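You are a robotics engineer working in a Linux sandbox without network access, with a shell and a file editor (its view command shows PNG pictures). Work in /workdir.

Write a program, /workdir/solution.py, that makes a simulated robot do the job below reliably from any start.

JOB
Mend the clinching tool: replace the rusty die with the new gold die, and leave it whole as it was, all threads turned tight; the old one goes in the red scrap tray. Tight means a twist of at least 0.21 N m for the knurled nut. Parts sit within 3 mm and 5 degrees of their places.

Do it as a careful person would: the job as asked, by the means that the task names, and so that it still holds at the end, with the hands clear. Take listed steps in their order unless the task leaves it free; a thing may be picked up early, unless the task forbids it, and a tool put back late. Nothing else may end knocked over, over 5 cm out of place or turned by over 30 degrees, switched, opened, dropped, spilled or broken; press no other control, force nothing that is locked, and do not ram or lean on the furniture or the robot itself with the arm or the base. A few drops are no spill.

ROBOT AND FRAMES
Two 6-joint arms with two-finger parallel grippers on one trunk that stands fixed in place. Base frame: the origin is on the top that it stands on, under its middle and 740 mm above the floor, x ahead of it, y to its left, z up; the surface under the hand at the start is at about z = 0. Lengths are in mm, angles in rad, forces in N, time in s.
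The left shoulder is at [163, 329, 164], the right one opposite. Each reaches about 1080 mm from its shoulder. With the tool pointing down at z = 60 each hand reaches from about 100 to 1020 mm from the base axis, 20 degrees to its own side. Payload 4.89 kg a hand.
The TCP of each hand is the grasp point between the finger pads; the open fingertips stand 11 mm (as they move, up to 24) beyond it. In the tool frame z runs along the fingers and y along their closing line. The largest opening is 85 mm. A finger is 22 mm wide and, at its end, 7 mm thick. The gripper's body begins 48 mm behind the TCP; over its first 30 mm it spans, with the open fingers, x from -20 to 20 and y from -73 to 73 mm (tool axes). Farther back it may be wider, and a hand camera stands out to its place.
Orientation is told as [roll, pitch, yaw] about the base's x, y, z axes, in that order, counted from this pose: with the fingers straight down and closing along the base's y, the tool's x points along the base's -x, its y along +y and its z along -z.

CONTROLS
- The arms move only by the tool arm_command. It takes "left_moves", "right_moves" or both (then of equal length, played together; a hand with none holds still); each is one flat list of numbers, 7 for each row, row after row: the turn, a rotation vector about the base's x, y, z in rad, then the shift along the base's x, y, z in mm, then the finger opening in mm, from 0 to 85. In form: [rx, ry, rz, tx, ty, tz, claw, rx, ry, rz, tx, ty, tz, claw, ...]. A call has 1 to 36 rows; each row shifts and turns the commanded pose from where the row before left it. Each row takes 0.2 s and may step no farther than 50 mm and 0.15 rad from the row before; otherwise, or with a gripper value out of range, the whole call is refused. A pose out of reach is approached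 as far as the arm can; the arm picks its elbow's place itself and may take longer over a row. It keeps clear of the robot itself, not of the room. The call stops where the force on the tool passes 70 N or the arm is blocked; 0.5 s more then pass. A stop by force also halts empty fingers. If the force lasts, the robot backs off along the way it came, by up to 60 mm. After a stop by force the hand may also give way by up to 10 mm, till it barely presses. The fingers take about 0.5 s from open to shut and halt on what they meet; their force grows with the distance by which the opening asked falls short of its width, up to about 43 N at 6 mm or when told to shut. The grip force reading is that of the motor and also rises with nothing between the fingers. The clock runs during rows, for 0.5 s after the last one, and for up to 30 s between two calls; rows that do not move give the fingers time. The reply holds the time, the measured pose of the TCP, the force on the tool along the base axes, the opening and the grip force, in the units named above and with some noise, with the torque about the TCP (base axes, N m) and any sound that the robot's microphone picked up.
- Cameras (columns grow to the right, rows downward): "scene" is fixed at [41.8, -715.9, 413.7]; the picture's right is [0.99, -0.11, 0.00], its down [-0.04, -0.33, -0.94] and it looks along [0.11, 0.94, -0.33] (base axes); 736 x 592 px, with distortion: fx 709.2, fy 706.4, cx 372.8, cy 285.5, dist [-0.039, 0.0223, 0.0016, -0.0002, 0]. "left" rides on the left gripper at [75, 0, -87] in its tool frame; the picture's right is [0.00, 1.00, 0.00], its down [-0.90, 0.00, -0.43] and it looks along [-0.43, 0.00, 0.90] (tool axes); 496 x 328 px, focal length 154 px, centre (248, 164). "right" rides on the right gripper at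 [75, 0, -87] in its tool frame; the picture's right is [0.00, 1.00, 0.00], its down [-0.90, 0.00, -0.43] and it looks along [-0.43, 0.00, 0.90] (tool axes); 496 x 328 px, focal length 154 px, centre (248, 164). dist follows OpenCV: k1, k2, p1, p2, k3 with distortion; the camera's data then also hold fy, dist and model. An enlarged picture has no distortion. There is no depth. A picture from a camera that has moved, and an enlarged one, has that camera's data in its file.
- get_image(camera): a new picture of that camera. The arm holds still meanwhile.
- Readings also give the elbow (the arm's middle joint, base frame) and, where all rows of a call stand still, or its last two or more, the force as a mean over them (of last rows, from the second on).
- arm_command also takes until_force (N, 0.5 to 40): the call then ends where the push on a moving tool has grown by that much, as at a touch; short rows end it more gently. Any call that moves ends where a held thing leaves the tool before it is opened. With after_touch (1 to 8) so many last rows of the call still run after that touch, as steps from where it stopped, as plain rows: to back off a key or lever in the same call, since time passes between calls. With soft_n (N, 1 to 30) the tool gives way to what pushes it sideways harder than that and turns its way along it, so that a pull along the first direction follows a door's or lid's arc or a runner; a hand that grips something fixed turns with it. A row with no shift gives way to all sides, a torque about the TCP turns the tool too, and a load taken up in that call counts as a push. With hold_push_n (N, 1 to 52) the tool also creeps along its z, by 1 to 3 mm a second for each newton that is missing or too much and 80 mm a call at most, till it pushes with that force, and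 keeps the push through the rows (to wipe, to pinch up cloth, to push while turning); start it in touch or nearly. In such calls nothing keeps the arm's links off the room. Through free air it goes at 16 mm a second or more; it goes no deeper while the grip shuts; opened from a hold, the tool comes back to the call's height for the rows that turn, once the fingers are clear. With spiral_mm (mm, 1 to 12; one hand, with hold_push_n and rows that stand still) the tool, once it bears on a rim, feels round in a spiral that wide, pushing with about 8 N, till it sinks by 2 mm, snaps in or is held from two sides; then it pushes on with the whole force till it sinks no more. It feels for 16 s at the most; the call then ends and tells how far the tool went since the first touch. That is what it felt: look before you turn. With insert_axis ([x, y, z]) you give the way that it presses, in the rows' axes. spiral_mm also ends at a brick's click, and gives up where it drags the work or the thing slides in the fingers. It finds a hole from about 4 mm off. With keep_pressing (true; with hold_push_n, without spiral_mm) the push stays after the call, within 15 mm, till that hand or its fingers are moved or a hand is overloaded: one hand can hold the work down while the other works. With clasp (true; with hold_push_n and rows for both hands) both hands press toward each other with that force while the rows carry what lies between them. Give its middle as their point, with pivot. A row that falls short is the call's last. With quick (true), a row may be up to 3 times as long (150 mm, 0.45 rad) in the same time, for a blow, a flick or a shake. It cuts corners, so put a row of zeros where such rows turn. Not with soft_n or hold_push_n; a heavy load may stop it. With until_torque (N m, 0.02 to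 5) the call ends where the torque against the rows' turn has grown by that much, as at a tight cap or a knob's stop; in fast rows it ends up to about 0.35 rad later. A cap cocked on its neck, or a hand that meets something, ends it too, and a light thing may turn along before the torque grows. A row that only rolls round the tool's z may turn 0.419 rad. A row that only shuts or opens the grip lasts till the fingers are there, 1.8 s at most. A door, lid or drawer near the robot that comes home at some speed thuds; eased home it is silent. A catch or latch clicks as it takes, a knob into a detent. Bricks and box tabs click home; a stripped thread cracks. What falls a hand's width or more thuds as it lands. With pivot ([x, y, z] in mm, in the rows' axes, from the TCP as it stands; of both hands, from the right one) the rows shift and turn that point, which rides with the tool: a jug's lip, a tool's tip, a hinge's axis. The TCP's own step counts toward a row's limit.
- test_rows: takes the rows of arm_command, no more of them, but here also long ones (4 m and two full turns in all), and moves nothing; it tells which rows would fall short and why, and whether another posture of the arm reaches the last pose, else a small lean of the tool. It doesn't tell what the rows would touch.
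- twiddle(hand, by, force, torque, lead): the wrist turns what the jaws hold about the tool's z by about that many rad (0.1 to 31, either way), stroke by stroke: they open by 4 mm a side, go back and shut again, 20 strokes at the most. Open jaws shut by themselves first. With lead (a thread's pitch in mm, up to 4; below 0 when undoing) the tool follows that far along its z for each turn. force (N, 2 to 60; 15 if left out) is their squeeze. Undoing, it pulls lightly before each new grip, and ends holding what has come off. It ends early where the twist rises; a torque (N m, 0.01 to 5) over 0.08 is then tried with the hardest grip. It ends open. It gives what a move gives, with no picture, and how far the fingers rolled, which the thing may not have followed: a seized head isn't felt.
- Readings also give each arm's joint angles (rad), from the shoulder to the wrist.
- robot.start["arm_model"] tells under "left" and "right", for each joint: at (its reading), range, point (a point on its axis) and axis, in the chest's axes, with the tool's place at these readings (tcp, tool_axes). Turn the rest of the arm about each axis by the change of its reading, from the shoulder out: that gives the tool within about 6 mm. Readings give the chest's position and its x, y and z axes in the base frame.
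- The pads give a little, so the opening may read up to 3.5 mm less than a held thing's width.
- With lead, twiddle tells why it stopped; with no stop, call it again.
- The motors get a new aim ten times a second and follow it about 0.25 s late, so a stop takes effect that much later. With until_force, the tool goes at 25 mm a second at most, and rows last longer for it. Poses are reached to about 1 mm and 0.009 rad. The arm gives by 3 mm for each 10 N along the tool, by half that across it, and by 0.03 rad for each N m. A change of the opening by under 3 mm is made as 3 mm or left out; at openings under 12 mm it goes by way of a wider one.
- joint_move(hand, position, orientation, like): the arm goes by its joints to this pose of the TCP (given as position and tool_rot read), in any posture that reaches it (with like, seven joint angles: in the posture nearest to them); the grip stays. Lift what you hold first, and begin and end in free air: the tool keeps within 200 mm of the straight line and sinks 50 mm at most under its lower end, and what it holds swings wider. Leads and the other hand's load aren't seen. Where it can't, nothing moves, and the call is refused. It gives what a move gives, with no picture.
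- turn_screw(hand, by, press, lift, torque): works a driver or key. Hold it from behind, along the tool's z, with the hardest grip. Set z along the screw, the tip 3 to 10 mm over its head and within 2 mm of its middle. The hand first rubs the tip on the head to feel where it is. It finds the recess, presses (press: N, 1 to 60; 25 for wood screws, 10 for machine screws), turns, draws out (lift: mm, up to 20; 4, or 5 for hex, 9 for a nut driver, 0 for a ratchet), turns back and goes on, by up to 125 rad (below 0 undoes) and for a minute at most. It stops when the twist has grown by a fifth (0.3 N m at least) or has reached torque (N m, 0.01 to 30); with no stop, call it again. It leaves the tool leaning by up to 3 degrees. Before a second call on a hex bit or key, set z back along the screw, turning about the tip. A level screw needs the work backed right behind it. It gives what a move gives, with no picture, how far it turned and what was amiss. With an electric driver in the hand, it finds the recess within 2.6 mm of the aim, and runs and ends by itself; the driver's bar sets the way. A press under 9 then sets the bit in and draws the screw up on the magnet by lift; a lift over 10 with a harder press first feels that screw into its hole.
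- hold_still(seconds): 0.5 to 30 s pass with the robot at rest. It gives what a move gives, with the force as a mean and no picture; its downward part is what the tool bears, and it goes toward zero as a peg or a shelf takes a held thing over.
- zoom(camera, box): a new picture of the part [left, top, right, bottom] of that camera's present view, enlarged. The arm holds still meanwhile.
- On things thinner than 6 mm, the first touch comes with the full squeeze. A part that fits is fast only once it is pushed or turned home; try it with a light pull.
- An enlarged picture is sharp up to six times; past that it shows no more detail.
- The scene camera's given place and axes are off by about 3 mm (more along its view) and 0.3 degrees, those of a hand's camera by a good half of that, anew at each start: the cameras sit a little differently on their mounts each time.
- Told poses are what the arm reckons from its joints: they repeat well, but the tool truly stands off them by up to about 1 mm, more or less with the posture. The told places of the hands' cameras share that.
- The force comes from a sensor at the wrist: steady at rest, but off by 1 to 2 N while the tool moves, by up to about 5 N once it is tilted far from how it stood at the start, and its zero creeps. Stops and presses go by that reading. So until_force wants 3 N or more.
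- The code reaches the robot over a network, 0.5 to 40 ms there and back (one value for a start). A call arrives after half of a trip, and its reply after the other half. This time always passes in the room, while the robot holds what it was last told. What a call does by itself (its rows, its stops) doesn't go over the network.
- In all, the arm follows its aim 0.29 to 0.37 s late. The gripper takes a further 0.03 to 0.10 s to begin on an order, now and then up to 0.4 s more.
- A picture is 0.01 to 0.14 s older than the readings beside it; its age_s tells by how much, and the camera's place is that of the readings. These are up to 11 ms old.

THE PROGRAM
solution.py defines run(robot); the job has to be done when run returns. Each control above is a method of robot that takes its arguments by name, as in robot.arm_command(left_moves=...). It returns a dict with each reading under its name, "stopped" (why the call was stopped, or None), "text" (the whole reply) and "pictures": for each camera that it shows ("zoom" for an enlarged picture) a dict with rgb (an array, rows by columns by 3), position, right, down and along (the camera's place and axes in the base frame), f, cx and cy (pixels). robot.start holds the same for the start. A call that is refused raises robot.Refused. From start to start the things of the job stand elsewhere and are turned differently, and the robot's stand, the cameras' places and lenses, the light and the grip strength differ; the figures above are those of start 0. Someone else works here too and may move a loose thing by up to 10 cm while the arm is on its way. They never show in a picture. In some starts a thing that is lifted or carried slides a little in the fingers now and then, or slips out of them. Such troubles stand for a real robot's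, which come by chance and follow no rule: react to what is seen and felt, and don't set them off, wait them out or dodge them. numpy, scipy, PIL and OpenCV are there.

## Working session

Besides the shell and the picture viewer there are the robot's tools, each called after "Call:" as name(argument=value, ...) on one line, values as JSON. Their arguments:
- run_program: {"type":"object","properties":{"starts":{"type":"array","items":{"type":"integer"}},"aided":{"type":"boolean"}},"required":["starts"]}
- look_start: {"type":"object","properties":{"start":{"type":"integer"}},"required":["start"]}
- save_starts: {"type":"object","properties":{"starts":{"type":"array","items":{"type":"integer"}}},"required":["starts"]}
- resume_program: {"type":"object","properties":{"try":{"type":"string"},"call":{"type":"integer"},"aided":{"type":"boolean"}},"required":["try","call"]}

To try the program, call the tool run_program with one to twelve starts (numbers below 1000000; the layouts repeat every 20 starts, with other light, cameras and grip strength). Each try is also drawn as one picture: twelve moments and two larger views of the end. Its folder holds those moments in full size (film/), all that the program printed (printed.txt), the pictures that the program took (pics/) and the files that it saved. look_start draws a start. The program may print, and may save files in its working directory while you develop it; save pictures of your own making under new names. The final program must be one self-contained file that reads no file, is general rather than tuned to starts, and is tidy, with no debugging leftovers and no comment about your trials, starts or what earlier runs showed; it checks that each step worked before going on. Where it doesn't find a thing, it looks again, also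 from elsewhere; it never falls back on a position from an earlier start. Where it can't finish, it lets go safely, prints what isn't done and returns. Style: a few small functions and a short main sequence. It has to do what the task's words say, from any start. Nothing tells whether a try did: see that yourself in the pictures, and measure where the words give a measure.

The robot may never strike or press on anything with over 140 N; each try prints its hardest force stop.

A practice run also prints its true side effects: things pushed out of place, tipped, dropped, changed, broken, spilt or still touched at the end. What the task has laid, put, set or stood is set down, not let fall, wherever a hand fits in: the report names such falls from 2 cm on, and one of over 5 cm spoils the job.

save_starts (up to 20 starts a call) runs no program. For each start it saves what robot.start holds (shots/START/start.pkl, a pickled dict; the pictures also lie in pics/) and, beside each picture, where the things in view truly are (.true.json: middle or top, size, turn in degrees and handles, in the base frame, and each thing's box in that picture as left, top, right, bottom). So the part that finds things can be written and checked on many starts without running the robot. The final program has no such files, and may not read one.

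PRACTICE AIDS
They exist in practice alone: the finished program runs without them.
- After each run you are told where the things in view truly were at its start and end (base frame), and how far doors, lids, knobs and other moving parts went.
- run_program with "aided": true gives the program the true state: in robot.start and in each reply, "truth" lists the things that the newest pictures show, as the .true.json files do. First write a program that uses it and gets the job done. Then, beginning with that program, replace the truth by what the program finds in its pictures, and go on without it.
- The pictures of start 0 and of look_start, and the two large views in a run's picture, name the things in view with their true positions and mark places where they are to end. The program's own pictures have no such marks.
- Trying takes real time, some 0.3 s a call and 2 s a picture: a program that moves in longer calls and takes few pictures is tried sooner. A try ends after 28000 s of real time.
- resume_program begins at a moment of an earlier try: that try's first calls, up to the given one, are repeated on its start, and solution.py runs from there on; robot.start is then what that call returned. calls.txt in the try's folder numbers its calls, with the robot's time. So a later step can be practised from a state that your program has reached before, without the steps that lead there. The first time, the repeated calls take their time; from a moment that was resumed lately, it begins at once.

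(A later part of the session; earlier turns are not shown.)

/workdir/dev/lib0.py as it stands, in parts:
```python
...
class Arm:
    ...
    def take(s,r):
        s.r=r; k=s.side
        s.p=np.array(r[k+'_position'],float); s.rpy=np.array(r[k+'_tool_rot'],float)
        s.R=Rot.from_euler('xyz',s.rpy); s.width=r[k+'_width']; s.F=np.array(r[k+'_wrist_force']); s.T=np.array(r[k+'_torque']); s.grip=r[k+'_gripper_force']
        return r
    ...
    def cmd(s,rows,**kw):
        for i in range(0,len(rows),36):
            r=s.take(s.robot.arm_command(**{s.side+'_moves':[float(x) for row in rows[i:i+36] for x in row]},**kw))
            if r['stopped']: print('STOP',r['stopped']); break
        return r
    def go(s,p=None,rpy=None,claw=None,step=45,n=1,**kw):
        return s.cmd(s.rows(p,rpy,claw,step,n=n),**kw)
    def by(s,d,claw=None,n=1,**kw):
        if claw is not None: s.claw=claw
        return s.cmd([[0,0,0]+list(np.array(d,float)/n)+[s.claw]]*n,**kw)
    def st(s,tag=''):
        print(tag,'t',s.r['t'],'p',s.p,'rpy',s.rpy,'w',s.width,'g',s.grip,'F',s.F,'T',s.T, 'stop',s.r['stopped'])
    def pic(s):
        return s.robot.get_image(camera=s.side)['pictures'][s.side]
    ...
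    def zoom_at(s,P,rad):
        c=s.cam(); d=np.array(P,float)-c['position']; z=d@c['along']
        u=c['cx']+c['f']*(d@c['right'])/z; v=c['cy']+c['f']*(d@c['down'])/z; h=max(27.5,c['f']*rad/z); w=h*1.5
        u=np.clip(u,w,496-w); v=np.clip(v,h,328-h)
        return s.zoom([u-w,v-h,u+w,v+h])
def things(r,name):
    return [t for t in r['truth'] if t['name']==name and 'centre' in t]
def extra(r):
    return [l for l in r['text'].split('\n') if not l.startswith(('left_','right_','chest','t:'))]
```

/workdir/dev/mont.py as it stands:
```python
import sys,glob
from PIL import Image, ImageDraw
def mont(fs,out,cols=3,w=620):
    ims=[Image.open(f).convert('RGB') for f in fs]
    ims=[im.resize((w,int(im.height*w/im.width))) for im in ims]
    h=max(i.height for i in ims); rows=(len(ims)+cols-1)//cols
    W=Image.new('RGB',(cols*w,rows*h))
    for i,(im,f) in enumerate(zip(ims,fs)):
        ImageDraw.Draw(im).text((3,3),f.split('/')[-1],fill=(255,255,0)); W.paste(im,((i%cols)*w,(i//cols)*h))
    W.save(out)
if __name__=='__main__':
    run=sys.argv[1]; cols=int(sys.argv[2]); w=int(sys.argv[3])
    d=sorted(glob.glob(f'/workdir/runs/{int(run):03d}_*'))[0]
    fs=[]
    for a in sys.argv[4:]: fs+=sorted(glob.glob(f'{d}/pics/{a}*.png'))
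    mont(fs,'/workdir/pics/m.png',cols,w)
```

View /workdir/pics/m.png

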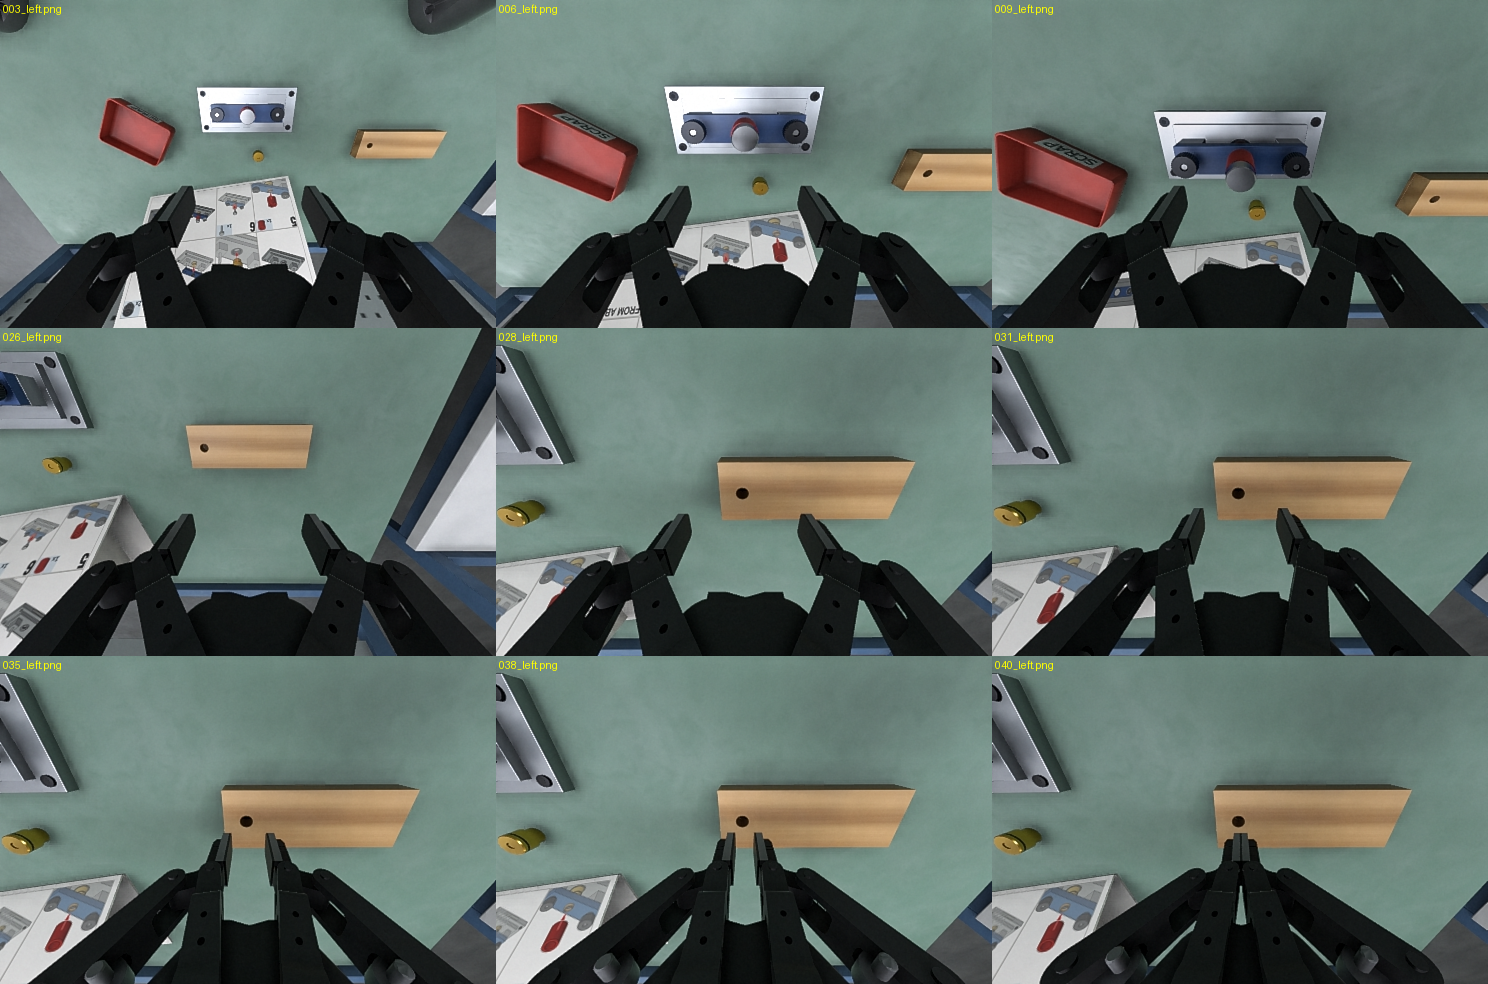

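```bash
cd /workdir; cat > dev/e2.py <<'E'
def run(robot):
    L=Arm(robot,'left')
    C=np.array([280,50,0.]); B=np.array([360,430,0.])
    L.go([400,300,350],[0,0,0])
    # fingertip depth on the table
    L.go([300,260,60],[0,0,0])
    for c in (60,40,28):
        L.go([300,260,32],claw=c); L.by([0,0,0]); L.st('pre')
        r=L.by([0,0,-20],n=10,until_force=4); L.st('touch'); print(extra(r))
        L.by([0,0,10])
    L.go([300,260,150]); L.go(C+[0,0,150],[0,0,0],claw=45); L.go(C+[0,0,111],[0,0,0]); L.go(C+[0,0,111],[0,0,0]);L.st()
    r=L.by([0,0,0],claw=0); L.st('grip punch'); print(extra(r))
    L.zoom_at(C+[0,0,90],30)
    r=L.by([0,0,55],n=5); L.st('lift'); print(extra(r)); L.zoom_at(L.p+[0,0,-35],40); L.zoom_at(C+[0,0,70],30)
    L.go(B+[0,-72,130],[0,0,0]); L.go(B+[0,-72,100],[0,0,0]); L.st(); L.zoom_at(L.p+[0,0,-45],40)
    r=L.by([0,0,-40],n=10,until_force=5); L.st('in hole'); print(extra(r)); L.zoom_at(L.p+[0,0,-35],40)
    r=L.by([0,0,0],claw=45); L.st('open'); L.zoom_at(L.p+[0,0,-35],40); print(things(L.robot.get_image(camera='left'),'punch'))
    L.by([0,0,70],n=2)
    L.go(C+[0,0,150],[0,0,0]); L.go(C+[0,0,94],[0,0,0]);L.go(C+[0,0,94],[0,0,0])
    r=L.by([0,0,0],claw=0); L.st('grip sleeve'); print(extra(r))
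    r=L.by([0,0,40],n=4); L.st('lift'); print(extra(r)); L.zoom_at(L.p+[0,0,-25],40); L.zoom_at(C+[0,0,56],25)
    L.go(B+[0,-15,134],[0,0,0]); L.go(B+[0,-15,70],[0,0,0])
    r=L.by([0,0,-12],n=6,until_force=4); L.st('down'); print(extra(r))
    r=L.by([0,0,0],claw=42); L.by([0,0,70],n=2)
    N=C+[0,60,0]
    L.go(N+[0,0,130],[0,0,0]); L.go(N+[0,0,84],[0,0,0]); L.go(N+[0,0,84],[0,0,0]); L.st('at nut')
    r=robot.twiddle(hand='left',by=-3.0,lead=-1.0); L.take(r); L.st('tw'); print(extra(r))
    L.zoom_at(N+[0,0,65],25); print(things(L.robot.get_image(camera='left'),'knurled nut'))
E
cat dev/lib0.py dev/e2.py > solution.py
```

```text
(no output)
```

Call:
run_program(starts=[1], aided=true)

```text
start 1: the program ran to its end; ended at 76 s after 50 calls; force stops 0; side effects: none; picture: runs/005_start1/film.png
truly, at the start (base frame, mm): gold die middle [391.0, 78.0, 13.0], turned -149.0 degrees; guide bridge middle [280.0, 50.0, 53.0], turned -90.0 degrees; red spring sleeve middle [280.0, 50.0, 71.0], turned -90.0 degrees; punch middle [280.0, 50.0, 70.0], turned -90.0 degrees; knurled nut middle [280.0, 110.0, 65.0], turned -90.0 degrees; knurled nut middle [280.0, -10.0, 65.0], turned -90.0 degrees; red scrap tray top [332.0, -213.0, 4.0], turned -122.0 degrees; leaflet middle [589.0, -23.0, 133.0], turned -80.0 degrees; red scrap tray middle [332.0, -213.0, 18.0], turned -122.0 degrees; parts block middle [360.0, 430.0, 13.0], turned -90.0 degrees
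truly, at the end (base frame, mm): gold die middle [391.0, 78.0, 13.0], turned -149.0 degrees; guide bridge middle [280.0, 50.0, 53.0], turned -90.0 degrees; punch middle [359.0, 359.0, 33.0], turned -90.0 degrees; knurled nut middle [280.0, 110.0, 65.0], turned 81.0 degrees; knurled nut middle [280.0, -10.0, 65.0], turned -90.0 degrees; rusty die middle [280.0, 50.0, 27.0], turned -90.0 degrees; red scrap tray top [332.0, -213.0, 4.0], turned -122.0 degrees; leaflet middle [589.0, -23.0, 133.0], turned -80.0 degrees; red scrap tray middle [332.0, -213.0, 18.0], turned -122.0 degrees; parts block middle [360.0, 432.0, 13.0], turned -90.0 degrees
 as much as was asked; the commanded pose now lies on the row's line, as far along as the tool got
in hole t 32.4 p [360.4 358.   73.7] rpy [0.007 0.    0.002] w 27.9 g 43.6 F [0.7 0.5 1.1] T [-0.08 -0.03  0.01] stop stopped in row 9 (left hand): the force on the tool changed by as much as was asked; the commanded pose now lies on the row's line, as far along as the tool got
["left joints allow a turn about the tool's z of: [2.793, -3.316]", "stopped in row 9 (left hand): the force on the tool changed by as much as was asked; the commanded pose now lies on the row's line, as far along as the tool got"]
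open t 33.5 p [360.3 358.   73.6] rpy [0.007 0.    0.002] w 44.8 g 0.0 F [0.1 0.2 0.4] T [-0.02  0.02  0.01] stop None
[{'name': 'punch', 'centre': [359.0, 359.0, 33.0], 'size': [28.0, 28.0, 56.0], 'yaw': -90.0, 'tilt': 0, 'foot_top_z': [5.0, 61.0]}]
grip sleeve t 40.5 p [280.1  50.   94.3] rpy [ 0.    -0.002  0.002] w 30.0 g 44.1 F [-0.5  0.4  0.1] T [-0.06 -0.04  0.02] stop None
["left joints allow a turn about the tool's z of: [3.665, -2.269]"]
lift t 41.9 p [280.1  50.2 134.1] rpy [ 0.    -0.002  0.002] w 30.0 g 43.3 F [-0.3  0.2 -0.1] T [-0.03 -0.05 -0.01] stop None
["left joints allow a turn about the tool's z of: [3.665, -2.269]"]
STOP stopped in row 5 (left hand): the force on the tool changed by as much as was asked; the commanded pose now lies on the row's line, as far along as the tool got
down t 47.0 p [360.9 414.5  64.5] rpy [0.005 0.003 0.002] w 30.0 g 43.5 F [-0.3  0.7  0.7] T [-0.06 -0.07  0.03] stop stopped in row 5 (left hand): the force on the tool changed by as much as was asked; the commanded pose now lies on the row's line, as far along as the tool got
["left joints allow a turn about the tool's z of: [2.618, -3.491]", "stopped in row 5 (left hand): the force on the tool changed by as much as was asked; the commanded pose now lies on the row's line, as far along as the tool got"]
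at nut t 53.3 p [280.1 109.9  83.9] rpy [-0.01   0.     0.002] w 41.6 g 0.0 F [-0.1  1.   1. ] T [-0.11 -0.01  0.01] stop None
tw t 75.5 p [280.  110.5  84.6] rpy [-0.01   0.004  0.908] w 42.0 g 0.0 F [-0.3  0.7  0.3] T [-0.07 -0.04  0.03] stop None
['fingers rolled: -3.002', 'strokes: 3']
[{'name': 'knurled nut', 'centre': [280.0, 110.0, 65.0], 'size': [28.0, 28.0, 17.0], 'yaw': 81.0, 'tilt': 0, 'foot_top_z': [57.0, 74.0]}, {'name': 'knurled nut', 'centre': [280.0, -10.0, 65.0], 'size': [28.0, 28.0, 17.0], 'yaw': -90.0, 'tilt': 0, 'foot_top_z': [56.0, 73.0]}]
```

```bash
cd /workdir; sed -i "s/if r\['stopped'\]: print('STOP',r\['stopped'\]); break/if r['stopped']: break/; s/'stop',s.r\['stopped'\])/'stop',(s.r['stopped'] or '')[:75])/; s/not l.startswith(('left_','right_','chest','t:'))/not l.startswith(('left_','right_','chest','t:','left joints','right joints','stopped in'))/" dev/lib0.py; grep -v '^\[\|^STOP' runs/005_start1/printed.txt | cut -c1-150 | head -12;  python3 dev/mont.py 5 3 496 '*zoom'; tail -4 runs/005_start1/calls.txt
```

```text
pre t 6.3 p [300.  259.9  32. ] rpy [0.    0.    0.002] w 60.4 g 0.0 F [-0.1  0.4  0.4] T [-0.06 -0.01  0.03] stop None
touch t 8.5 p [300.8 259.9  18.6] rpy [0. 0. 0.] w 60.4 g 0.3 F [-0.2  0.6  1.2] T [-0.07  0.02  0.04] stop stopped in row 9 (left hand): the force on
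pre t 11.7 p [300.  259.8  32.4] rpy [0. 0. 0.] w 40.5 g 0.0 F [-0.2  0.6  0.4] T [-0.09 -0.01  0.01] stop None
touch t 13.7 p [299.1 260.2  22.1] rpy [0. 0. 0.] w 40.5 g 0.1 F [-1.   0.7  1.4] T [-0.06 -0.17  0.03] stop stopped in row 7 (left hand): the force o
pre t 16.2 p [300.3 259.6  31.4] rpy [0. 0. 0.] w 28.3 g 0.1 F [-0.4  1.6  0.3] T [-0.24 -0.06  0.01] stop None
touch t 18.0 p [300.2 259.9  23.5] rpy [0. 0. 0.] w 28.3 g 0.0 F [-0.2  0.7  1.6] T [-0.1  -0.07  0.04] stop stopped in row 6 (left hand): the force o
 t 23.6 p [280.3  50.1 110.9] rpy [-0.003 -0.005  0.002] w 45.2 g 0.0 F [0.  0.  0.8] T [0.02 0.02 0.01] stop None
grip punch t 25.2 p [280.2  50.1 111. ] rpy [-0.003 -0.005  0.   ] w 27.9 g 43.3 F [0.1 0.8 0.3] T [-0.08  0.01  0.01] stop None
lift t 26.9 p [280.4  50.  166. ] rpy [-0.003 -0.005  0.002] w 27.9 g 44.0 F [ 0.5  0.9 -0.5] T [-0.13  0.08 -0.01] stop None
 t 30.1 p [359.8 357.6 100.2] rpy [0.009 0.002 0.002] w 27.9 g 43.4 F [-0.6  0.   0.3] T [ 0.02 -0.05  0.03] stop None
in hole t 32.4 p [360.4 358.   73.7] rpy [0.007 0.    0.002] w 27.9 g 43.6 F [0.7 0.5 1.1] T [-0.08 -0.03  0.01] stop stopped in row 9 (left hand): th
open t 33.5 p [360.3 358.   73.6] rpy [0.007 0.    0.002] w 44.8 g 0.0 F [0.1 0.2 0.4] T [-0.02  0.02  0.01] stop None
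47 53.3 s arm_command
48 75.5 s twiddle
49 75.6 s zoom
50 75.6 s get_image
```

View /workdir/pics/m.png

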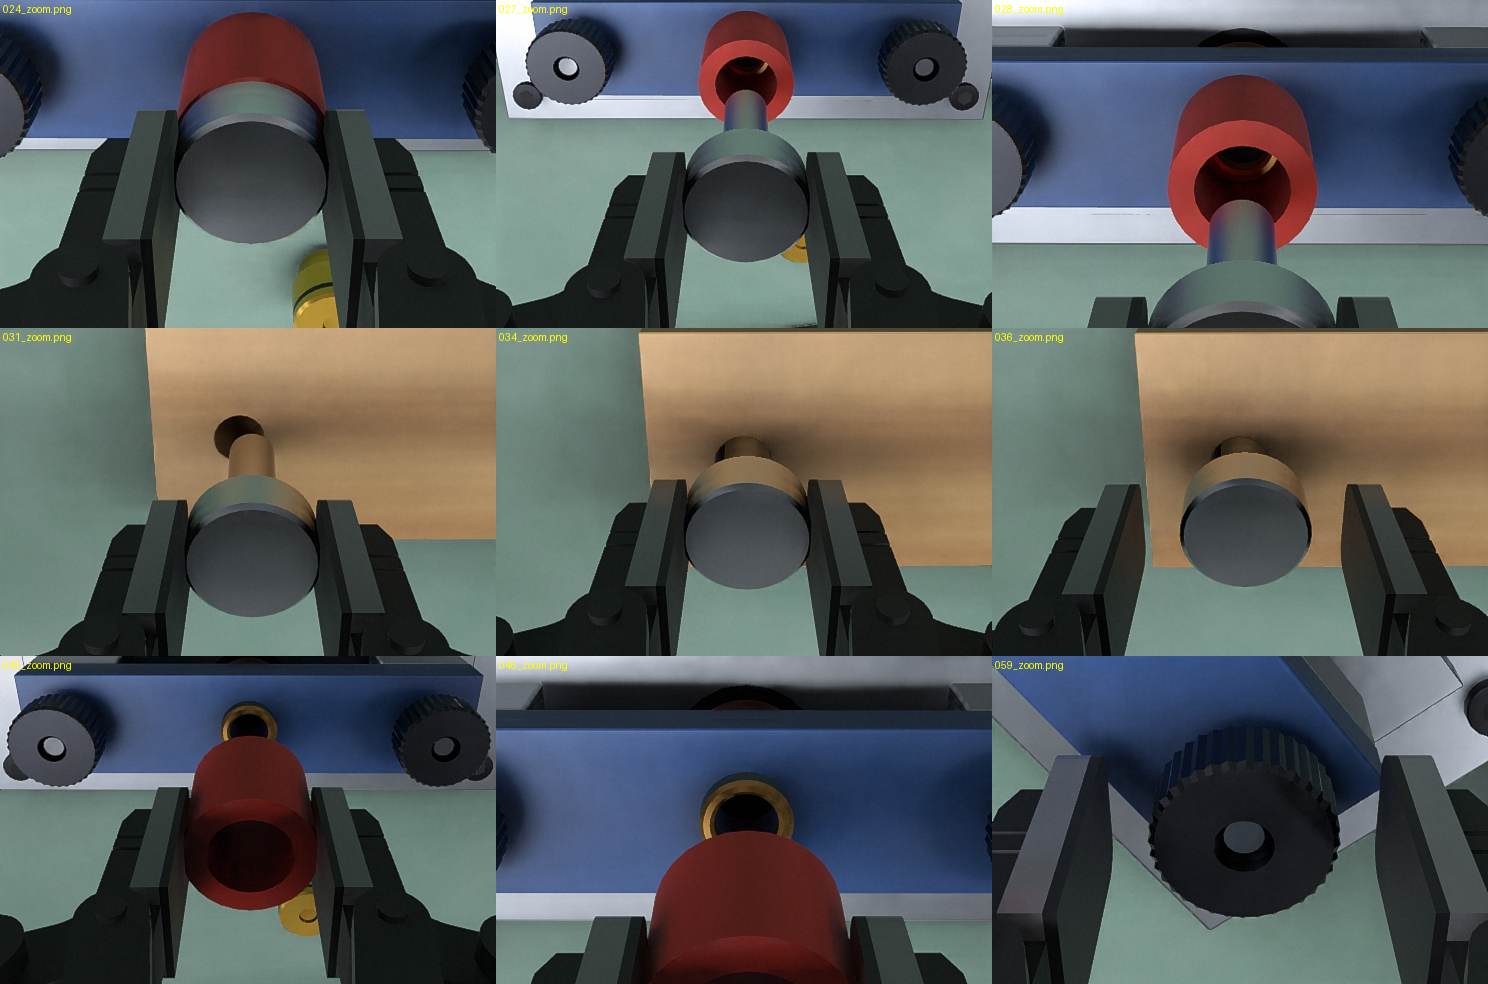

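```bash
cd /workdir; cat > dev/e3.py <<'E'
def run(robot):
    L=Arm(robot,'left')
    C=np.array([280,50,0.]); B=np.array([360,432,0.])
    N=C+[0,60,0]
    for k in range(6):
        r=robot.twiddle(hand='left',by=-6.283,lead=-1.25); L.take(r); L.st('tw'); print(extra(r), r['stopped'])
        print([(t['yaw'],t['foot_top_z']) for t in things(L.robot.get_image(camera='left'),'knurled nut')])
        if L.width<31: break
    L.claw=0
    L.zoom_at(L.p+[0,0,-20],25)
    L.by([0,0,30],n=3); L.st(); L.zoom_at(N+[0,0,65],25)
E
cat dev/lib0.py dev/e3.py > solution.py
```

```text
(no output)
```

Call:
resume_program(try="runs/005_start1", call=48, aided=true)

```text
start 1: the program ran to its end; ended at 277 s after 15 calls; force stops 0; side effects: clinch nut0 is still touched; picture: runs/006_start1/film.png
truly, at the start (base frame, mm): gold die middle [391.0, 78.0, 13.0], turned -149.0 degrees; guide bridge middle [280.0, 50.0, 53.0], turned -90.0 degrees; red spring sleeve middle [280.0, 50.0, 71.0], turned -90.0 degrees; punch middle [280.0, 50.0, 70.0], turned -90.0 degrees; knurled nut middle [280.0, 110.0, 65.0], turned -90.0 degrees; knurled nut middle [280.0, -10.0, 65.0], turned -90.0 degrees; red scrap tray top [332.0, -213.0, 4.0], turned -122.0 degrees; leaflet middle [589.0, -23.0, 133.0], turned -80.0 degrees; red scrap tray middle [332.0, -213.0, 18.0], turned -122.0 degrees; parts block middle [360.0, 430.0, 13.0], turned -90.0 degrees
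truly, at the end (base frame, mm): gold die middle [391.0, 78.0, 13.0], turned -149.0 degrees; guide bridge middle [280.0, 50.0, 53.0], turned -90.0 degrees; punch middle [359.0, 359.0, 33.0], turned -90.0 degrees; knurled nut middle [280.0, 110.0, 99.0], turned 82.0 degrees; knurled nut middle [280.0, -10.0, 65.0], turned -90.0 degrees; rusty die middle [280.0, 50.0, 27.0], turned -90.0 degrees; red scrap tray top [332.0, -213.0, 4.0], turned -122.0 degrees; leaflet middle [589.0, -23.0, 133.0], turned -80.0 degrees; red scrap tray middle [332.0, -213.0, 18.0], turned -122.0 degrees; parts block middle [360.0, 432.0, 13.0], turned -90.0 degrees
tw t 109.0 p [280.3 110.5  85.9] rpy [-0.009  0.004  0.911] w 42.0 g 0.1 F [-0.9  0.1 -0.4] T [-0.01 -0.11  0.  ] stop 
['fingers rolled: -6.283', 'strokes: 3'] None
[(81.0, [58.0, 75.0]), (-90.0, [56.0, 73.0])]
tw t 141.8 p [280.3 110.6  87.1] rpy [-0.007 -0.005  0.92 ] w 42.0 g 0.0 F [-0.6  0.3  0.6] T [-0.02 -0.09 -0.01] stop 
['fingers rolled: -6.283', 'strokes: 3'] None
[(81.0, [59.0, 76.0]), (-90.0, [56.0, 73.0])]
tw t 174.7 p [280.  109.9  88.4] rpy [ 0.003 -0.012  0.921] w 42.0 g 0.0 F [-0.5  1.   0.1] T [-0.12 -0.06  0.  ] stop 
['fingers rolled: -6.283', 'strokes: 3'] None
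[(82.0, [60.0, 77.0]), (-90.0, [56.0, 73.0])]
tw t 207.8 p [279.8 109.2  89.7] rpy [ 0.019 -0.009  0.911] w 42.0 g 0.0 F [-0.6  0.8  0.9] T [-0.1  -0.06  0.  ] stop 
['fingers rolled: -6.283', 'strokes: 3'] None
[(82.0, [62.0, 79.0]), (-90.0, [56.0, 73.0])]
tw t 240.8 p [279.9 109.1  90.7] rpy [ 0.023 -0.002  0.906] w 42.0 g 0.0 F [-0.2  1.  -0.2] T [-0.15 -0.02 -0.01] stop 
['fingers rolled: -6.283', 'strokes: 3'] None
[(82.0, [63.0, 80.0]), (-90.0, [56.0, 73.0])]
tw t 275.6 p [280.3 109.4  93.3] rpy [0.026 0.    0.906] w 42.0 g 0.1 F [0.1 1.2 0.8] T [-0.17  0.04  0.  ] stop 
['fingers rolled: -6.283', 'strokes: 3'] None
[(82.0, [64.0, 81.0]), (-90.0, [56.0, 73.0])]
 t 277.0 p [280.5 109.5 123.3] rpy [0.026 0.    0.906] w 27.9 g 44.1 F [-0.7  0.6 -0.5] T [-0.08 -0.08 -0.03] stop
```

```bash
cd /workdir; python3 dev/mont.py 6 3 496 '*zoom'; cat runs/006_start1/calls.txt | tail -18
```

```text
46 52.4 s arm_command
47 53.3 s arm_command
48 75.5 s twiddle
49 109.0 s twiddle
50 109.1 s get_image
51 141.8 s twiddle
52 141.8 s get_image
53 174.7 s twiddle
54 174.7 s get_image
55 207.8 s twiddle
56 207.8 s get_image
57 240.8 s twiddle
58 240.8 s get_image
59 275.6 s twiddle
60 275.7 s get_image
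61 275.7 s zoom
62 277.0 s arm_command
63 277.0 s zoom
```

View /workdir/pics/m.png

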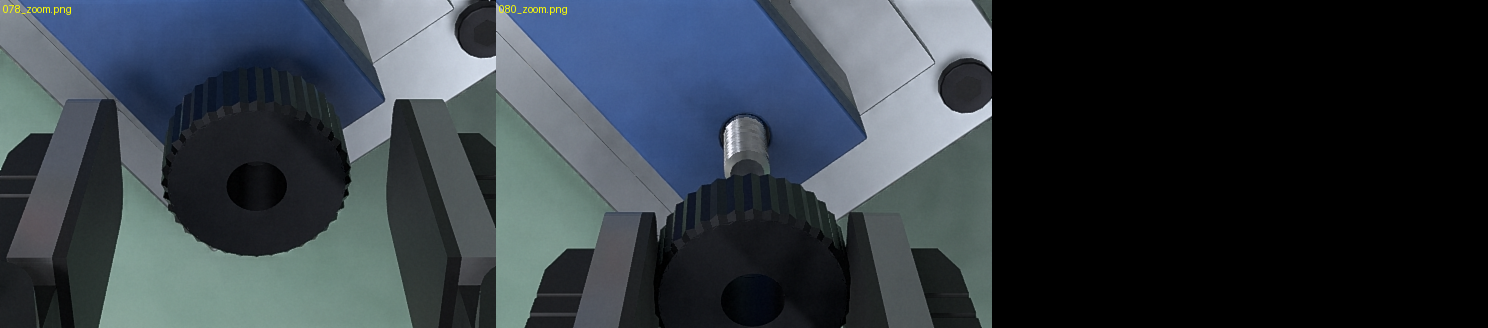

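```bash
cd /workdir; cat > dev/e4.py <<'E'
def tr(A,pts):
    p=A.p.copy(); y=A.rpy[2]; rows=[]
    for q in pts:
        rows+=[0,0,float(q[3]-y)]+[float(v) for v in np.array(q[:3])-p]+[40.]; p=np.array(q[:3],float); y=q[3]
    r=A.robot.test_rows(**{A.side+'_moves':rows})
    return r
def run(robot):
    L=Arm(robot,'left'); R=Arm(robot,'right')
    R.go([450,-450,350],[0,0,0])
    L.go([280,200,330],[0,0,0])
    r=tr(L,[(15,276,200,0),(15,276,35,0)]); print({k:v for k,v in r.items()})
    for name,x,y,z in [('g10',15,276,35),('g0',86,44,35),('g15',109,105,35),('g11',144,238,35),('g18',150,268,35),('g16',222,324,35),('g4',198,280,35),('nut0',180,260,84),('b',260,305,60),('b',260,400,50),('b',260,450,50),('b',260,505,60),('b',260,640,50),('t',418,-339,40),('t',378,-346,40)]:
        for yaw in (0,1.57,-1.57,3.1):
            r=tr(L,[(x,y,200,yaw),(x,y,z,yaw)]); print(name,x,y,yaw,r['text'][:230].replace('\n',' | '))
    L.go([450,500,330],[0,0,0]); R.go([280,0,330],[0,0,0])
    for name,x,y,z in [('g10',15,276,35),('g0',86,44,35),('g15',109,105,35),('g11',144,238,35),('g18',150,268,35)]:
        for yaw in (0,1.57,-1.57,3.1):
            r=tr(R,[(x,y,200,yaw),(x,y,z,yaw)]); print('R',name,x,y,yaw,r['text'][:230].replace('\n',' | '))
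    R.go([200,100,200],[0,0,-0.]); R.pic(); robot.get_image(camera='scene')
E
cat dev/lib0.py dev/e4.py > solution.py
```

```text
(no output)
```

Call:
run_program(starts=[10], aided=true)

```text
start 10: the program ran to its end; ended at 11 s after 88 calls; force stops 0; side effects: none; picture: runs/007_start10/film.png
truly, at the start (base frame, mm): gold die middle [15.0, 276.0, 13.0], turned -108.0 degrees; guide bridge middle [180.0, 100.0, 53.0], turned -90.0 degrees; red spring sleeve middle [180.0, 100.0, 71.0], turned -90.0 degrees; punch middle [180.0, 100.0, 70.0], turned -90.0 degrees; knurled nut middle [180.0, 160.0, 65.0], turned -90.0 degrees; knurled nut middle [180.0, 40.0, 65.0], turned -90.0 degrees; rusty die middle [180.0, 100.0, 27.0], turned -90.0 degrees; parts block middle [260.0, 480.0, 13.0], turned -90.0 degrees; leaflet middle [375.0, 109.0, 133.0], turned -88.0 degrees
truly, at the end (base frame, mm): gold die middle [15.0, 276.0, 13.0], turned -108.0 degrees; guide bridge middle [180.0, 100.0, 53.0], turned -90.0 degrees; red spring sleeve middle [180.0, 100.0, 71.0], turned -90.0 degrees; punch middle [180.0, 100.0, 70.0], turned -90.0 degrees; knurled nut middle [180.0, 160.0, 65.0], turned -90.0 degrees; knurled nut middle [180.0, 40.0, 65.0], turned -90.0 degrees; rusty die middle [180.0, 100.0, 27.0], turned -90.0 degrees; red scrap tray top [218.0, -243.0, 4.0], turned -80.0 degrees; leaflet middle [375.0, 109.0, 133.0], turned -88.0 degrees; parts block middle [260.0, 480.0, 13.0], turned -90.0 degrees; red scrap tray middle [218.0, -243.0, 18.0], turned -80.0 degrees
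ned by [0.367, -0.367, 0.0] rad about the 
R g10 15 276 -1.57 right hand would fall short: row 1, 2 (row 1: the arm would meet the other arm; short by 195.0 mm and 0.75 rad; no clear posture reaches the last pose from here; it does with the tool turned by [0.367, -0.367, 0.0] rad about the b
R g10 15 276 3.1 right hand would fall short: row 1, 2 (row 1: the arm would meet the other arm; short by 198.0 mm and 1.518 rad; no clear posture reaches the last pose from here)
R g0 86 44 0 every row is in reach
R g0 86 44 1.57 right hand would fall short: row 2 (row 2: the arm would meet the robot's body; short by 27.0 mm and 0.0 rad; no clear posture reaches the last pose from here)
R g0 86 44 -1.57 right hand would fall short: row 2 (row 2: the arm would meet the robot's body; short by 27.0 mm and 0.0 rad; no clear posture reaches the last pose from here)
R g0 86 44 3.1 every row is in reach
R g15 109 105 0 every row is in reach
R g15 109 105 1.57 every row is in reach
R g15 109 105 -1.57 every row is in reach
R g15 109 105 3.1 every row is in reach
R g11 144 238 0 right hand would fall short: row 1, 2 (row 1: the arm would meet the other arm; short by 81.0 mm and 0.0 rad; no clear posture reaches the last pose from here)
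R g11 144 238 1.57 right hand would fall short: row 1, 2 (row 1: the arm would meet the other arm; short by 75.0 mm and 0.384 rad; no clear posture reaches the last pose from here)
R g11 144 238 -1.57 right hand would fall short: row 1, 2 (row 1: the arm would meet the other arm; short by 89.0 mm and 0.471 rad; no clear posture reaches the last pose from here)
R g11 144 238 3.1 right hand would fall short: row 1, 2 (row 1: the arm would meet the other arm; short by 55.0 mm and 0.559 rad; no clear posture reaches the last pose from here)
R g18 150 268 0 right hand would fall short: row 1, 2 (row 1: the arm would meet the other arm; short by 100.0 mm and 0.0 rad; no clear posture reaches the last pose from here)
R g18 150 268 1.57 right hand would fall short: row 1, 2 (row 1: the arm would meet the other arm; short by 104.0 mm and 0.506 rad; no clear posture reaches the last pose from here)
R g18 150 268 -1.57 right hand would fall short: row 1, 2 (row 1: the arm would meet the other arm; short by 104.0 mm and 0.506 rad; no clear posture reaches the last pose from here)
R g18 150 268 3.1 right hand would fall short: row 1, 2 (row 1: the arm would meet the other arm; short by 65.0 mm and 0.628 rad; no clear posture reaches the last pose from here)
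```

```bash
cd /workdir; cut -c1-260 runs/007_start10/printed.txt | head -30
```

```text
{'stopped': None, 'text': "left hand would fall short: row 1, 2 (row 1: the arm would meet the robot's body; short by 67.0 mm and 0.0 rad; no clear posture reaches the last pose from here)", 'left hand would fall short': "row 1, 2 (row 1: the arm would meet th
g10 15 276 0 left hand would fall short: row 1, 2 (row 1: the arm would meet the robot's body; short by 67.0 mm and 0.0 rad; no clear posture reaches the last pose from here)
g10 15 276 1.57 left hand would fall short: row 1, 2 (row 1: the arm would meet the robot's body; short by 92.0 mm and 0.489 rad; no clear posture reaches the last pose from here; it does with the tool turned by [0.0, -0.524, 0.0] rad about the b
g10 15 276 -1.57 left hand would fall short: row 1, 2 (row 1: the arm would meet the robot's body; short by 77.0 mm and 0.384 rad; no clear posture reaches the last pose from here; it does with the tool turned by [0.524, 0.0, 0.0] rad about the ba
g10 15 276 3.1 left hand would fall short: row 1, 2 (row 1: joint 6 at its end (1 is at the shoulder); short by 53.0 mm and 0.541 rad; no clear posture reaches the last pose from here)
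g0 86 44 0 every row is in reach
g0 86 44 1.57 left hand would fall short: row 2 (row 2: the arm would meet the robot's body; short by 26.0 mm and 0.0 rad; no clear posture reaches the last pose from here)
g0 86 44 -1.57 left hand would fall short: row 2 (row 2: the arm would meet the robot's body; short by 26.0 mm and 0.0 rad; no clear posture reaches the last pose from here)
g0 86 44 3.1 left hand would fall short: row 1, 2 (row 1: joint 6 at its end (1 is at the shoulder); short by 86.0 mm and 0.942 rad; another posture of the arm reaches the last pose)
g15 109 105 0 every row is in reach
g15 109 105 1.57 every row is in reach
g15 109 105 -1.57 every row is in reach
g15 109 105 3.1 left hand would fall short: row 1, 2 (row 1: joint 6 at its end (1 is at the shoulder); short by 63.0 mm and 0.82 rad; another posture of the arm reaches the last pose)
g11 144 238 0 left hand would fall short: row 2 (row 2: the arm would meet the robot's body; short by 98.0 mm and 0.0 rad; no clear posture reaches the last pose from here; it does with the tool turned by [0.192, 0.192, 0.0] rad about the base 
g11 144 238 1.57 left hand would fall short: row 2 (row 2: the arm would meet the robot's body; short by 131.0 mm and 0.0 rad; no clear posture reaches the last pose from here; it does with the tool turned by [0.0, -0.262, 0.0] rad about the base 
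g11 144 238 -1.57 left hand would fall short: row 2 (row 2: the arm would meet the robot's body; short by 130.0 mm and 0.0 rad; no clear posture reaches the last pose from here; it does with the tool turned by [0.0, 0.262, 0.0] rad about the base a
g11 144 238 3.1 left hand would fall short: row 1, 2 (row 1: joint 6 at its end (1 is at the shoulder); short by 26.0 mm and 0.419 rad; no clear posture reaches the last pose from here; it does with the tool turned by [0.262, -0.017, 0.0] rad abo
g18 150 268 0 left hand would fall short: row 2 (row 2: the arm would meet the robot's body; short by 125.0 mm and 0.0 rad; no clear posture reaches the last pose from here; it does with the tool turned by [0.367, 0.367, 0.0] rad about the base
g18 150 268 1.57 left hand would fall short: row 1, 2 (row 1: the arm would meet the robot's body; short by 17.0 mm and 0.14 rad; no clear posture reaches the last pose from here; it does with the tool turned by [0.192, 0.192, 0.0] rad about the b
g18 150 268 -1.57 left hand would fall short: row 1, 2 (row 1: the arm would meet the robot's body; short by 16.0 mm and 0.122 rad; no clear posture reaches the last pose from here; it does with the tool turned by [0.192, 0.192, 0.0] rad about the 
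g18 150 268 3.1 left hand would fall short: row 1, 2 (row 1: joint 6 at its end (1 is at the shoulder); short by 13.0 mm and 0.209 rad; no clear posture reaches the last pose from here; it does with the tool turned by [0.262, -0.017, 0.0] rad abo
g16 222 324 0 left hand would fall short: row 2 (row 2: the arm would meet the robot's body; short by 115.0 mm and 0.0 rad; no clear posture reaches the last pose from here; it does with the tool turned by [0.192, 0.192, 0.0] rad about the base
g16 222 324 1.57 left hand would fall short: row 1, 2 (row 1: the arm would meet the robot's body; short by 4.0 mm and 0.035 rad; no clear posture reaches the last pose from here; it does with the tool turned by [0.0, 0.262, 0.0] rad about the bas
g16 222 324 -1.57 left hand would fall short: row 1, 2 (row 1: the arm would meet the robot's body; short by 4.0 mm and 0.035 rad; no clear posture reaches the last pose from here; it does with the tool turned by [0.0, 0.262, 0.0] rad about the bas
g16 222 324 3.1 left hand would fall short: row 2 (row 2: the arm would meet the robot's body; short by 88.0 mm and 0.0 rad; no clear posture reaches the last pose from here; it does with the tool turned by [0.262, -0.017, 0.0] rad about the base
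g4 198 280 0 left hand would fall short: row 2 (row 2: the arm would meet the robot's body; short by 108.0 mm and 0.0 rad; no clear posture reaches the last pose from here; it does with the tool turned by [0.192, 0.192, 0.0] rad about the base
g4 198 280 1.57 left hand would fall short: row 2 (row 2: the arm would meet the robot's body; short by 147.0 mm and 0.0 rad; no clear posture reaches the last pose from here; it does with the tool turned by [0.0, 0.262, 0.0] rad about the base a
g4 198 280 -1.57 left hand would fall short: row 2 (row 2: the arm would meet the robot's body; short by 144.0 mm and 0.0 rad; no clear posture reaches the last pose from here; it does with the tool turned by [0.0, 0.262, 0.0] rad about the base a
g4 198 280 3.1 left hand would fall short: row 1, 2 (row 1: joint 6 at its end (1 is at the shoulder); short by 4.0 mm and 0.07 rad; another posture of the arm reaches the last pose)
nut0 180 260 0 left hand would fall short: row 2 (row 2: the arm would meet the robot's body; short by 56.0 mm and 0.0 rad; no clear posture reaches the last pose from here; it does with the tool turned by [0.192, 0.192, 0.0] rad about the base 
```

```bash
cd /workdir; sed -n '31,63p' runs/007_start10/printed.txt | sed 's/left hand would fall short: //; s/the arm would meet the robot.s body/BODY/; s/no clear posture reaches the last pose from here/NOPOST/; s/it does with the tool turned by/lean/' | cut -c1-130; ls runs/007_start10/film
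```

```text
nut0 180 260 1.57 row 2 (row 2: BODY; short by 88.0 mm and 0.0 rad; NOPOST; lean [0.192, 0.192, 0.0] rad about the base 
nut0 180 260 -1.57 row 2 (row 2: BODY; short by 88.0 mm and 0.0 rad; NOPOST; lean [0.192, 0.192, 0.0] rad about the base 
nut0 180 260 3.1 row 1, 2 (row 1: joint 6 at its end (1 is at the shoulder); short by 13.0 mm and 0.227 rad; another posture of th
b 260 305 0 every row is in reach
b 260 305 1.57 every row is in reach
b 260 305 -1.57 every row is in reach
b 260 305 3.1 every row is in reach
b 260 400 0 row 2 (row 2: BODY; short by 52.0 mm and 0.0 rad; NOPOST; lean [-0.192, 0.192, 0.0] rad about the base
b 260 400 1.57 row 2 (row 2: BODY; short by 20.0 mm and 0.0 rad; NOPOST; lean [-0.192, 0.192, 0.0] rad about the base
b 260 400 -1.57 row 2 (row 2: BODY; short by 20.0 mm and 0.0 rad; NOPOST; lean [0.0, 0.262, 0.0] rad about the base ax
b 260 400 3.1 row 2 (row 2: BODY; short by 20.0 mm and 0.0 rad; NOPOST; lean [-0.175, 0.192, 0.0] rad about the base
b 260 450 0 row 2 (row 2: BODY; short by 19.0 mm and 0.0 rad; NOPOST; lean [-0.192, 0.192, 0.0] rad about the base
b 260 450 1.57 row 2 (row 2: BODY; short by 25.0 mm and 0.0 rad; NOPOST; lean [-0.192, 0.192, 0.0] rad about the base
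b 260 450 -1.57 row 2 (row 2: BODY; short by 19.0 mm and 0.0 rad; NOPOST; lean [0.0, 0.262, 0.0] rad about the base ax
b 260 450 3.1 row 2 (row 2: BODY; short by 19.0 mm and 0.0 rad; NOPOST; lean [0.262, -0.017, 0.0] rad about the base
b 260 505 0 every row is in reach
b 260 505 1.57 every row is in reach
b 260 505 -1.57 every row is in reach
b 260 505 3.1 every row is in reach
b 260 640 0 every row is in reach
b 260 640 1.57 every row is in reach
b 260 640 -1.57 every row is in reach
b 260 640 3.1 every row is in reach
t 418 -339 0 row 2 (row 2: the arm would meet the other arm; short by 120.0 mm and 0.0 rad; another posture of the arm reaches the
t 418 -339 1.57 every row is in reach
t 418 -339 -1.57 row 2 (row 2: the arm would meet the other arm; short by 121.0 mm and 0.0 rad; another posture of the arm reaches
t 418 -339 3.1 row 1, 2 (row 1: joint 6 at its end (1 is at the shoulder); short by 169.0 mm and 0.925 rad; another posture of the
t 378 -346 0 every row is in reach
t 378 -346 1.57 every row is in reach
t 378 -346 -1.57 every row is in reach
t 378 -346 3.1 row 1, 2 (row 1: joint 6 at its end (1 is at the shoulder); short by 175.0 mm and 0.96 rad; another posture of the 
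R g10 15 276 0 right hand would fall short: row 1, 2 (row 1: the arm would meet the other arm; short by 195.0 mm and 0.0 rad; NOPO
R g10 15 276 1.57 right hand would fall short: row 1, 2 (row 1: the arm would meet the other arm; short by 198.0 mm and 0.768 rad;
00_0s.png
01_0s.png
02_6s.png
03_6s.png
04_6s.png
05_6s.png
06_11s.png
07_11s.png
08_11s.png
09_11s.png
10_11s.png
11_11s.png
```

View /workdir/runs/007_start10/film.png

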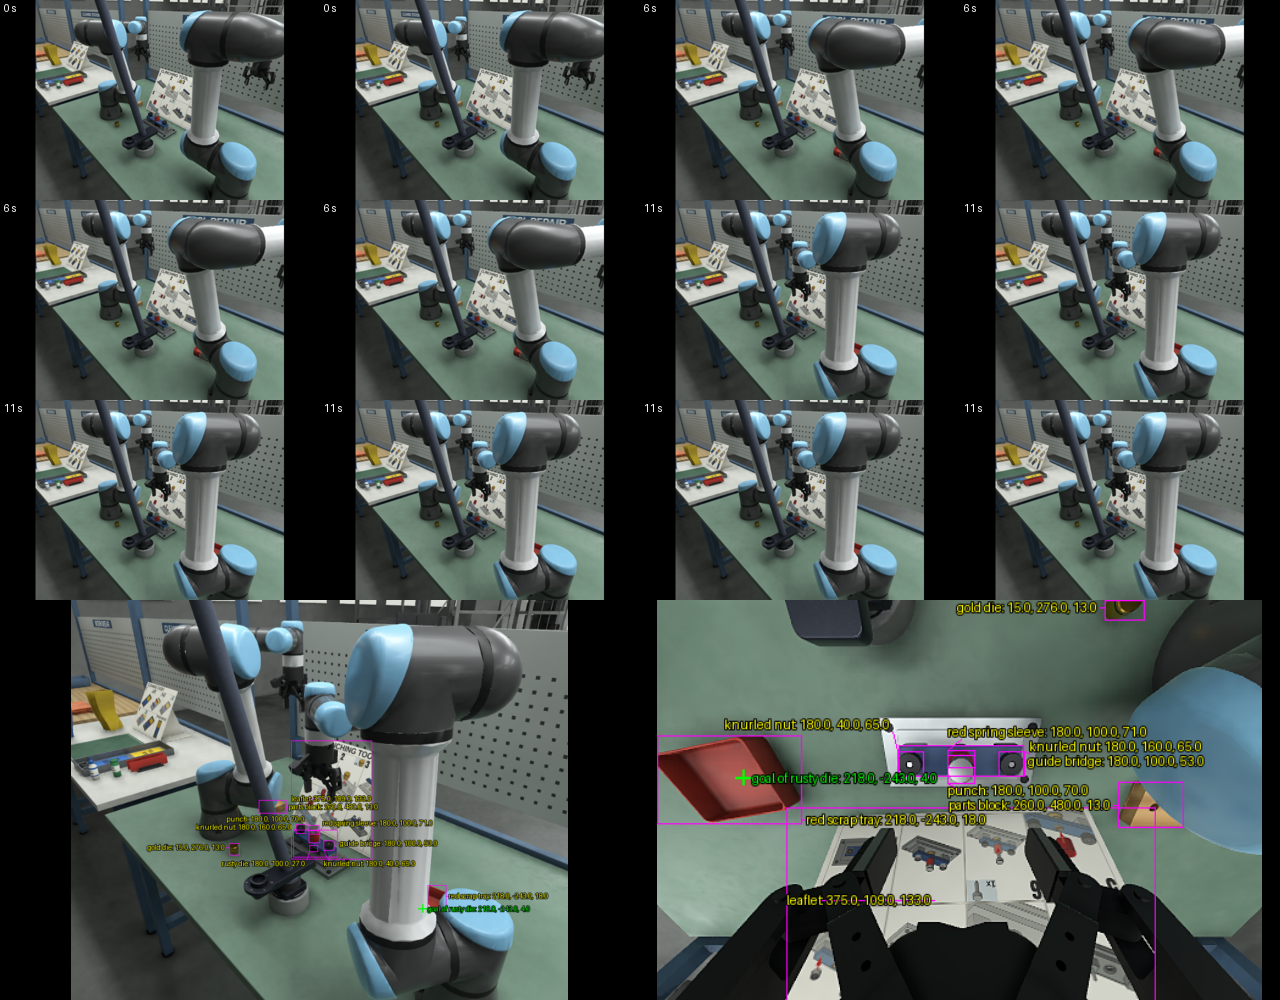

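```bash
cd /workdir; cat > dev/e5.py <<'E'
import re
def tr(A,pts):
    p=A.p.copy(); R=A.R; rows=[]
    for q in pts:
        Q=Rot.from_euler('xyz',[0,q[4],q[3]])
        rows+=[float(v) for v in (Q*R.inv()).as_rotvec()]+[float(v) for v in np.array(q[:3])-p]+[40.]; p=np.array(q[:3],float); R=Q
    t=A.robot.test_rows(**{A.side+'_moves':rows})['text']
    if 'every' in t: return 'ok'
    return re.sub(r'.*\((row \d): (the arm would meet )?','\\1 ',t).split('; no cl')[0].split('; anoth')[0].replace('short by','').replace("the robot's ",'').replace('the ','')
def run(robot):
    L=Arm(robot,'left'); R=Arm(robot,'right')
    L.go(L.p*[1,1,0]+[0,0,400])
    d=L.p[:2]-[60,420]; a0=np.arctan2(d[1],d[0]); r0=np.linalg.norm(d)
    for a in np.linspace(a0,np.radians(150),7)[1:]:
        L.go([60+560*np.cos(a),420+560*np.sin(a),400],[0,0,a-a0])
    print(L.r['left_joint angles'],L.r['left_elbow'],L.p)
    R.go(R.p*[1,1,0]+[0,0,350]); R.go([200,100,330],[0,0,1.0]); print(R.r['right_joint angles']); R.pic()
    for x,y in [(260,305),(260,405),(260,455),(260,505),(360,405),(360,455),(360,555)]:
        az=np.arctan2(y+420,x-60)
        print('hole',x,y,[(l,tr(R,[(x+np.cos(az)*23*np.sin(l),y+np.sin(az)*23*np.sin(l),z,az,l) for z in (160,72)])) for l in (0,-.2,-.35,-.5)])
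    for x,y in [(15,276),(86,44),(144,238),(150,268),(222,324),(100,290),(60,280),(30,150),(-40,250)]:
        print('die',x,y,[(yaw,tr(R,[(x,y,z,yaw,0) for z in (160,30)])) for yaw in (-1.57,-.8,0,.8,1.57,2.4,3.1)])
    for x,y in [(180,-60),(180,0),(180,60),(180,260),(280,-60)]:
        print('nut',x,y,[tr(R,[(x,y,160,1,0),(x,y,80,1,0)]+[(x,y,80,1+s*k,0) for k in (1,2,2.8)]) for s in (1,-1)])
    for x,y in [(167,-113),(171,-257),(218,-243),(418,-339),(240,-129),(285,-351),(130,-260),(200,-340)]:
        print('tray',x,y,[(yaw,tr(R,[(x,y,z,yaw,0) for z in (160,40)])) for yaw in (-1.57,0,1.57)])
    R.go([200,100,330],[0,0,0]);R.pic(); R.go([200,100,330],[0,0,3.0]);R.pic()
E
cat dev/lib0.py dev/e5.py > solution.py
```

```text
(no output)
```

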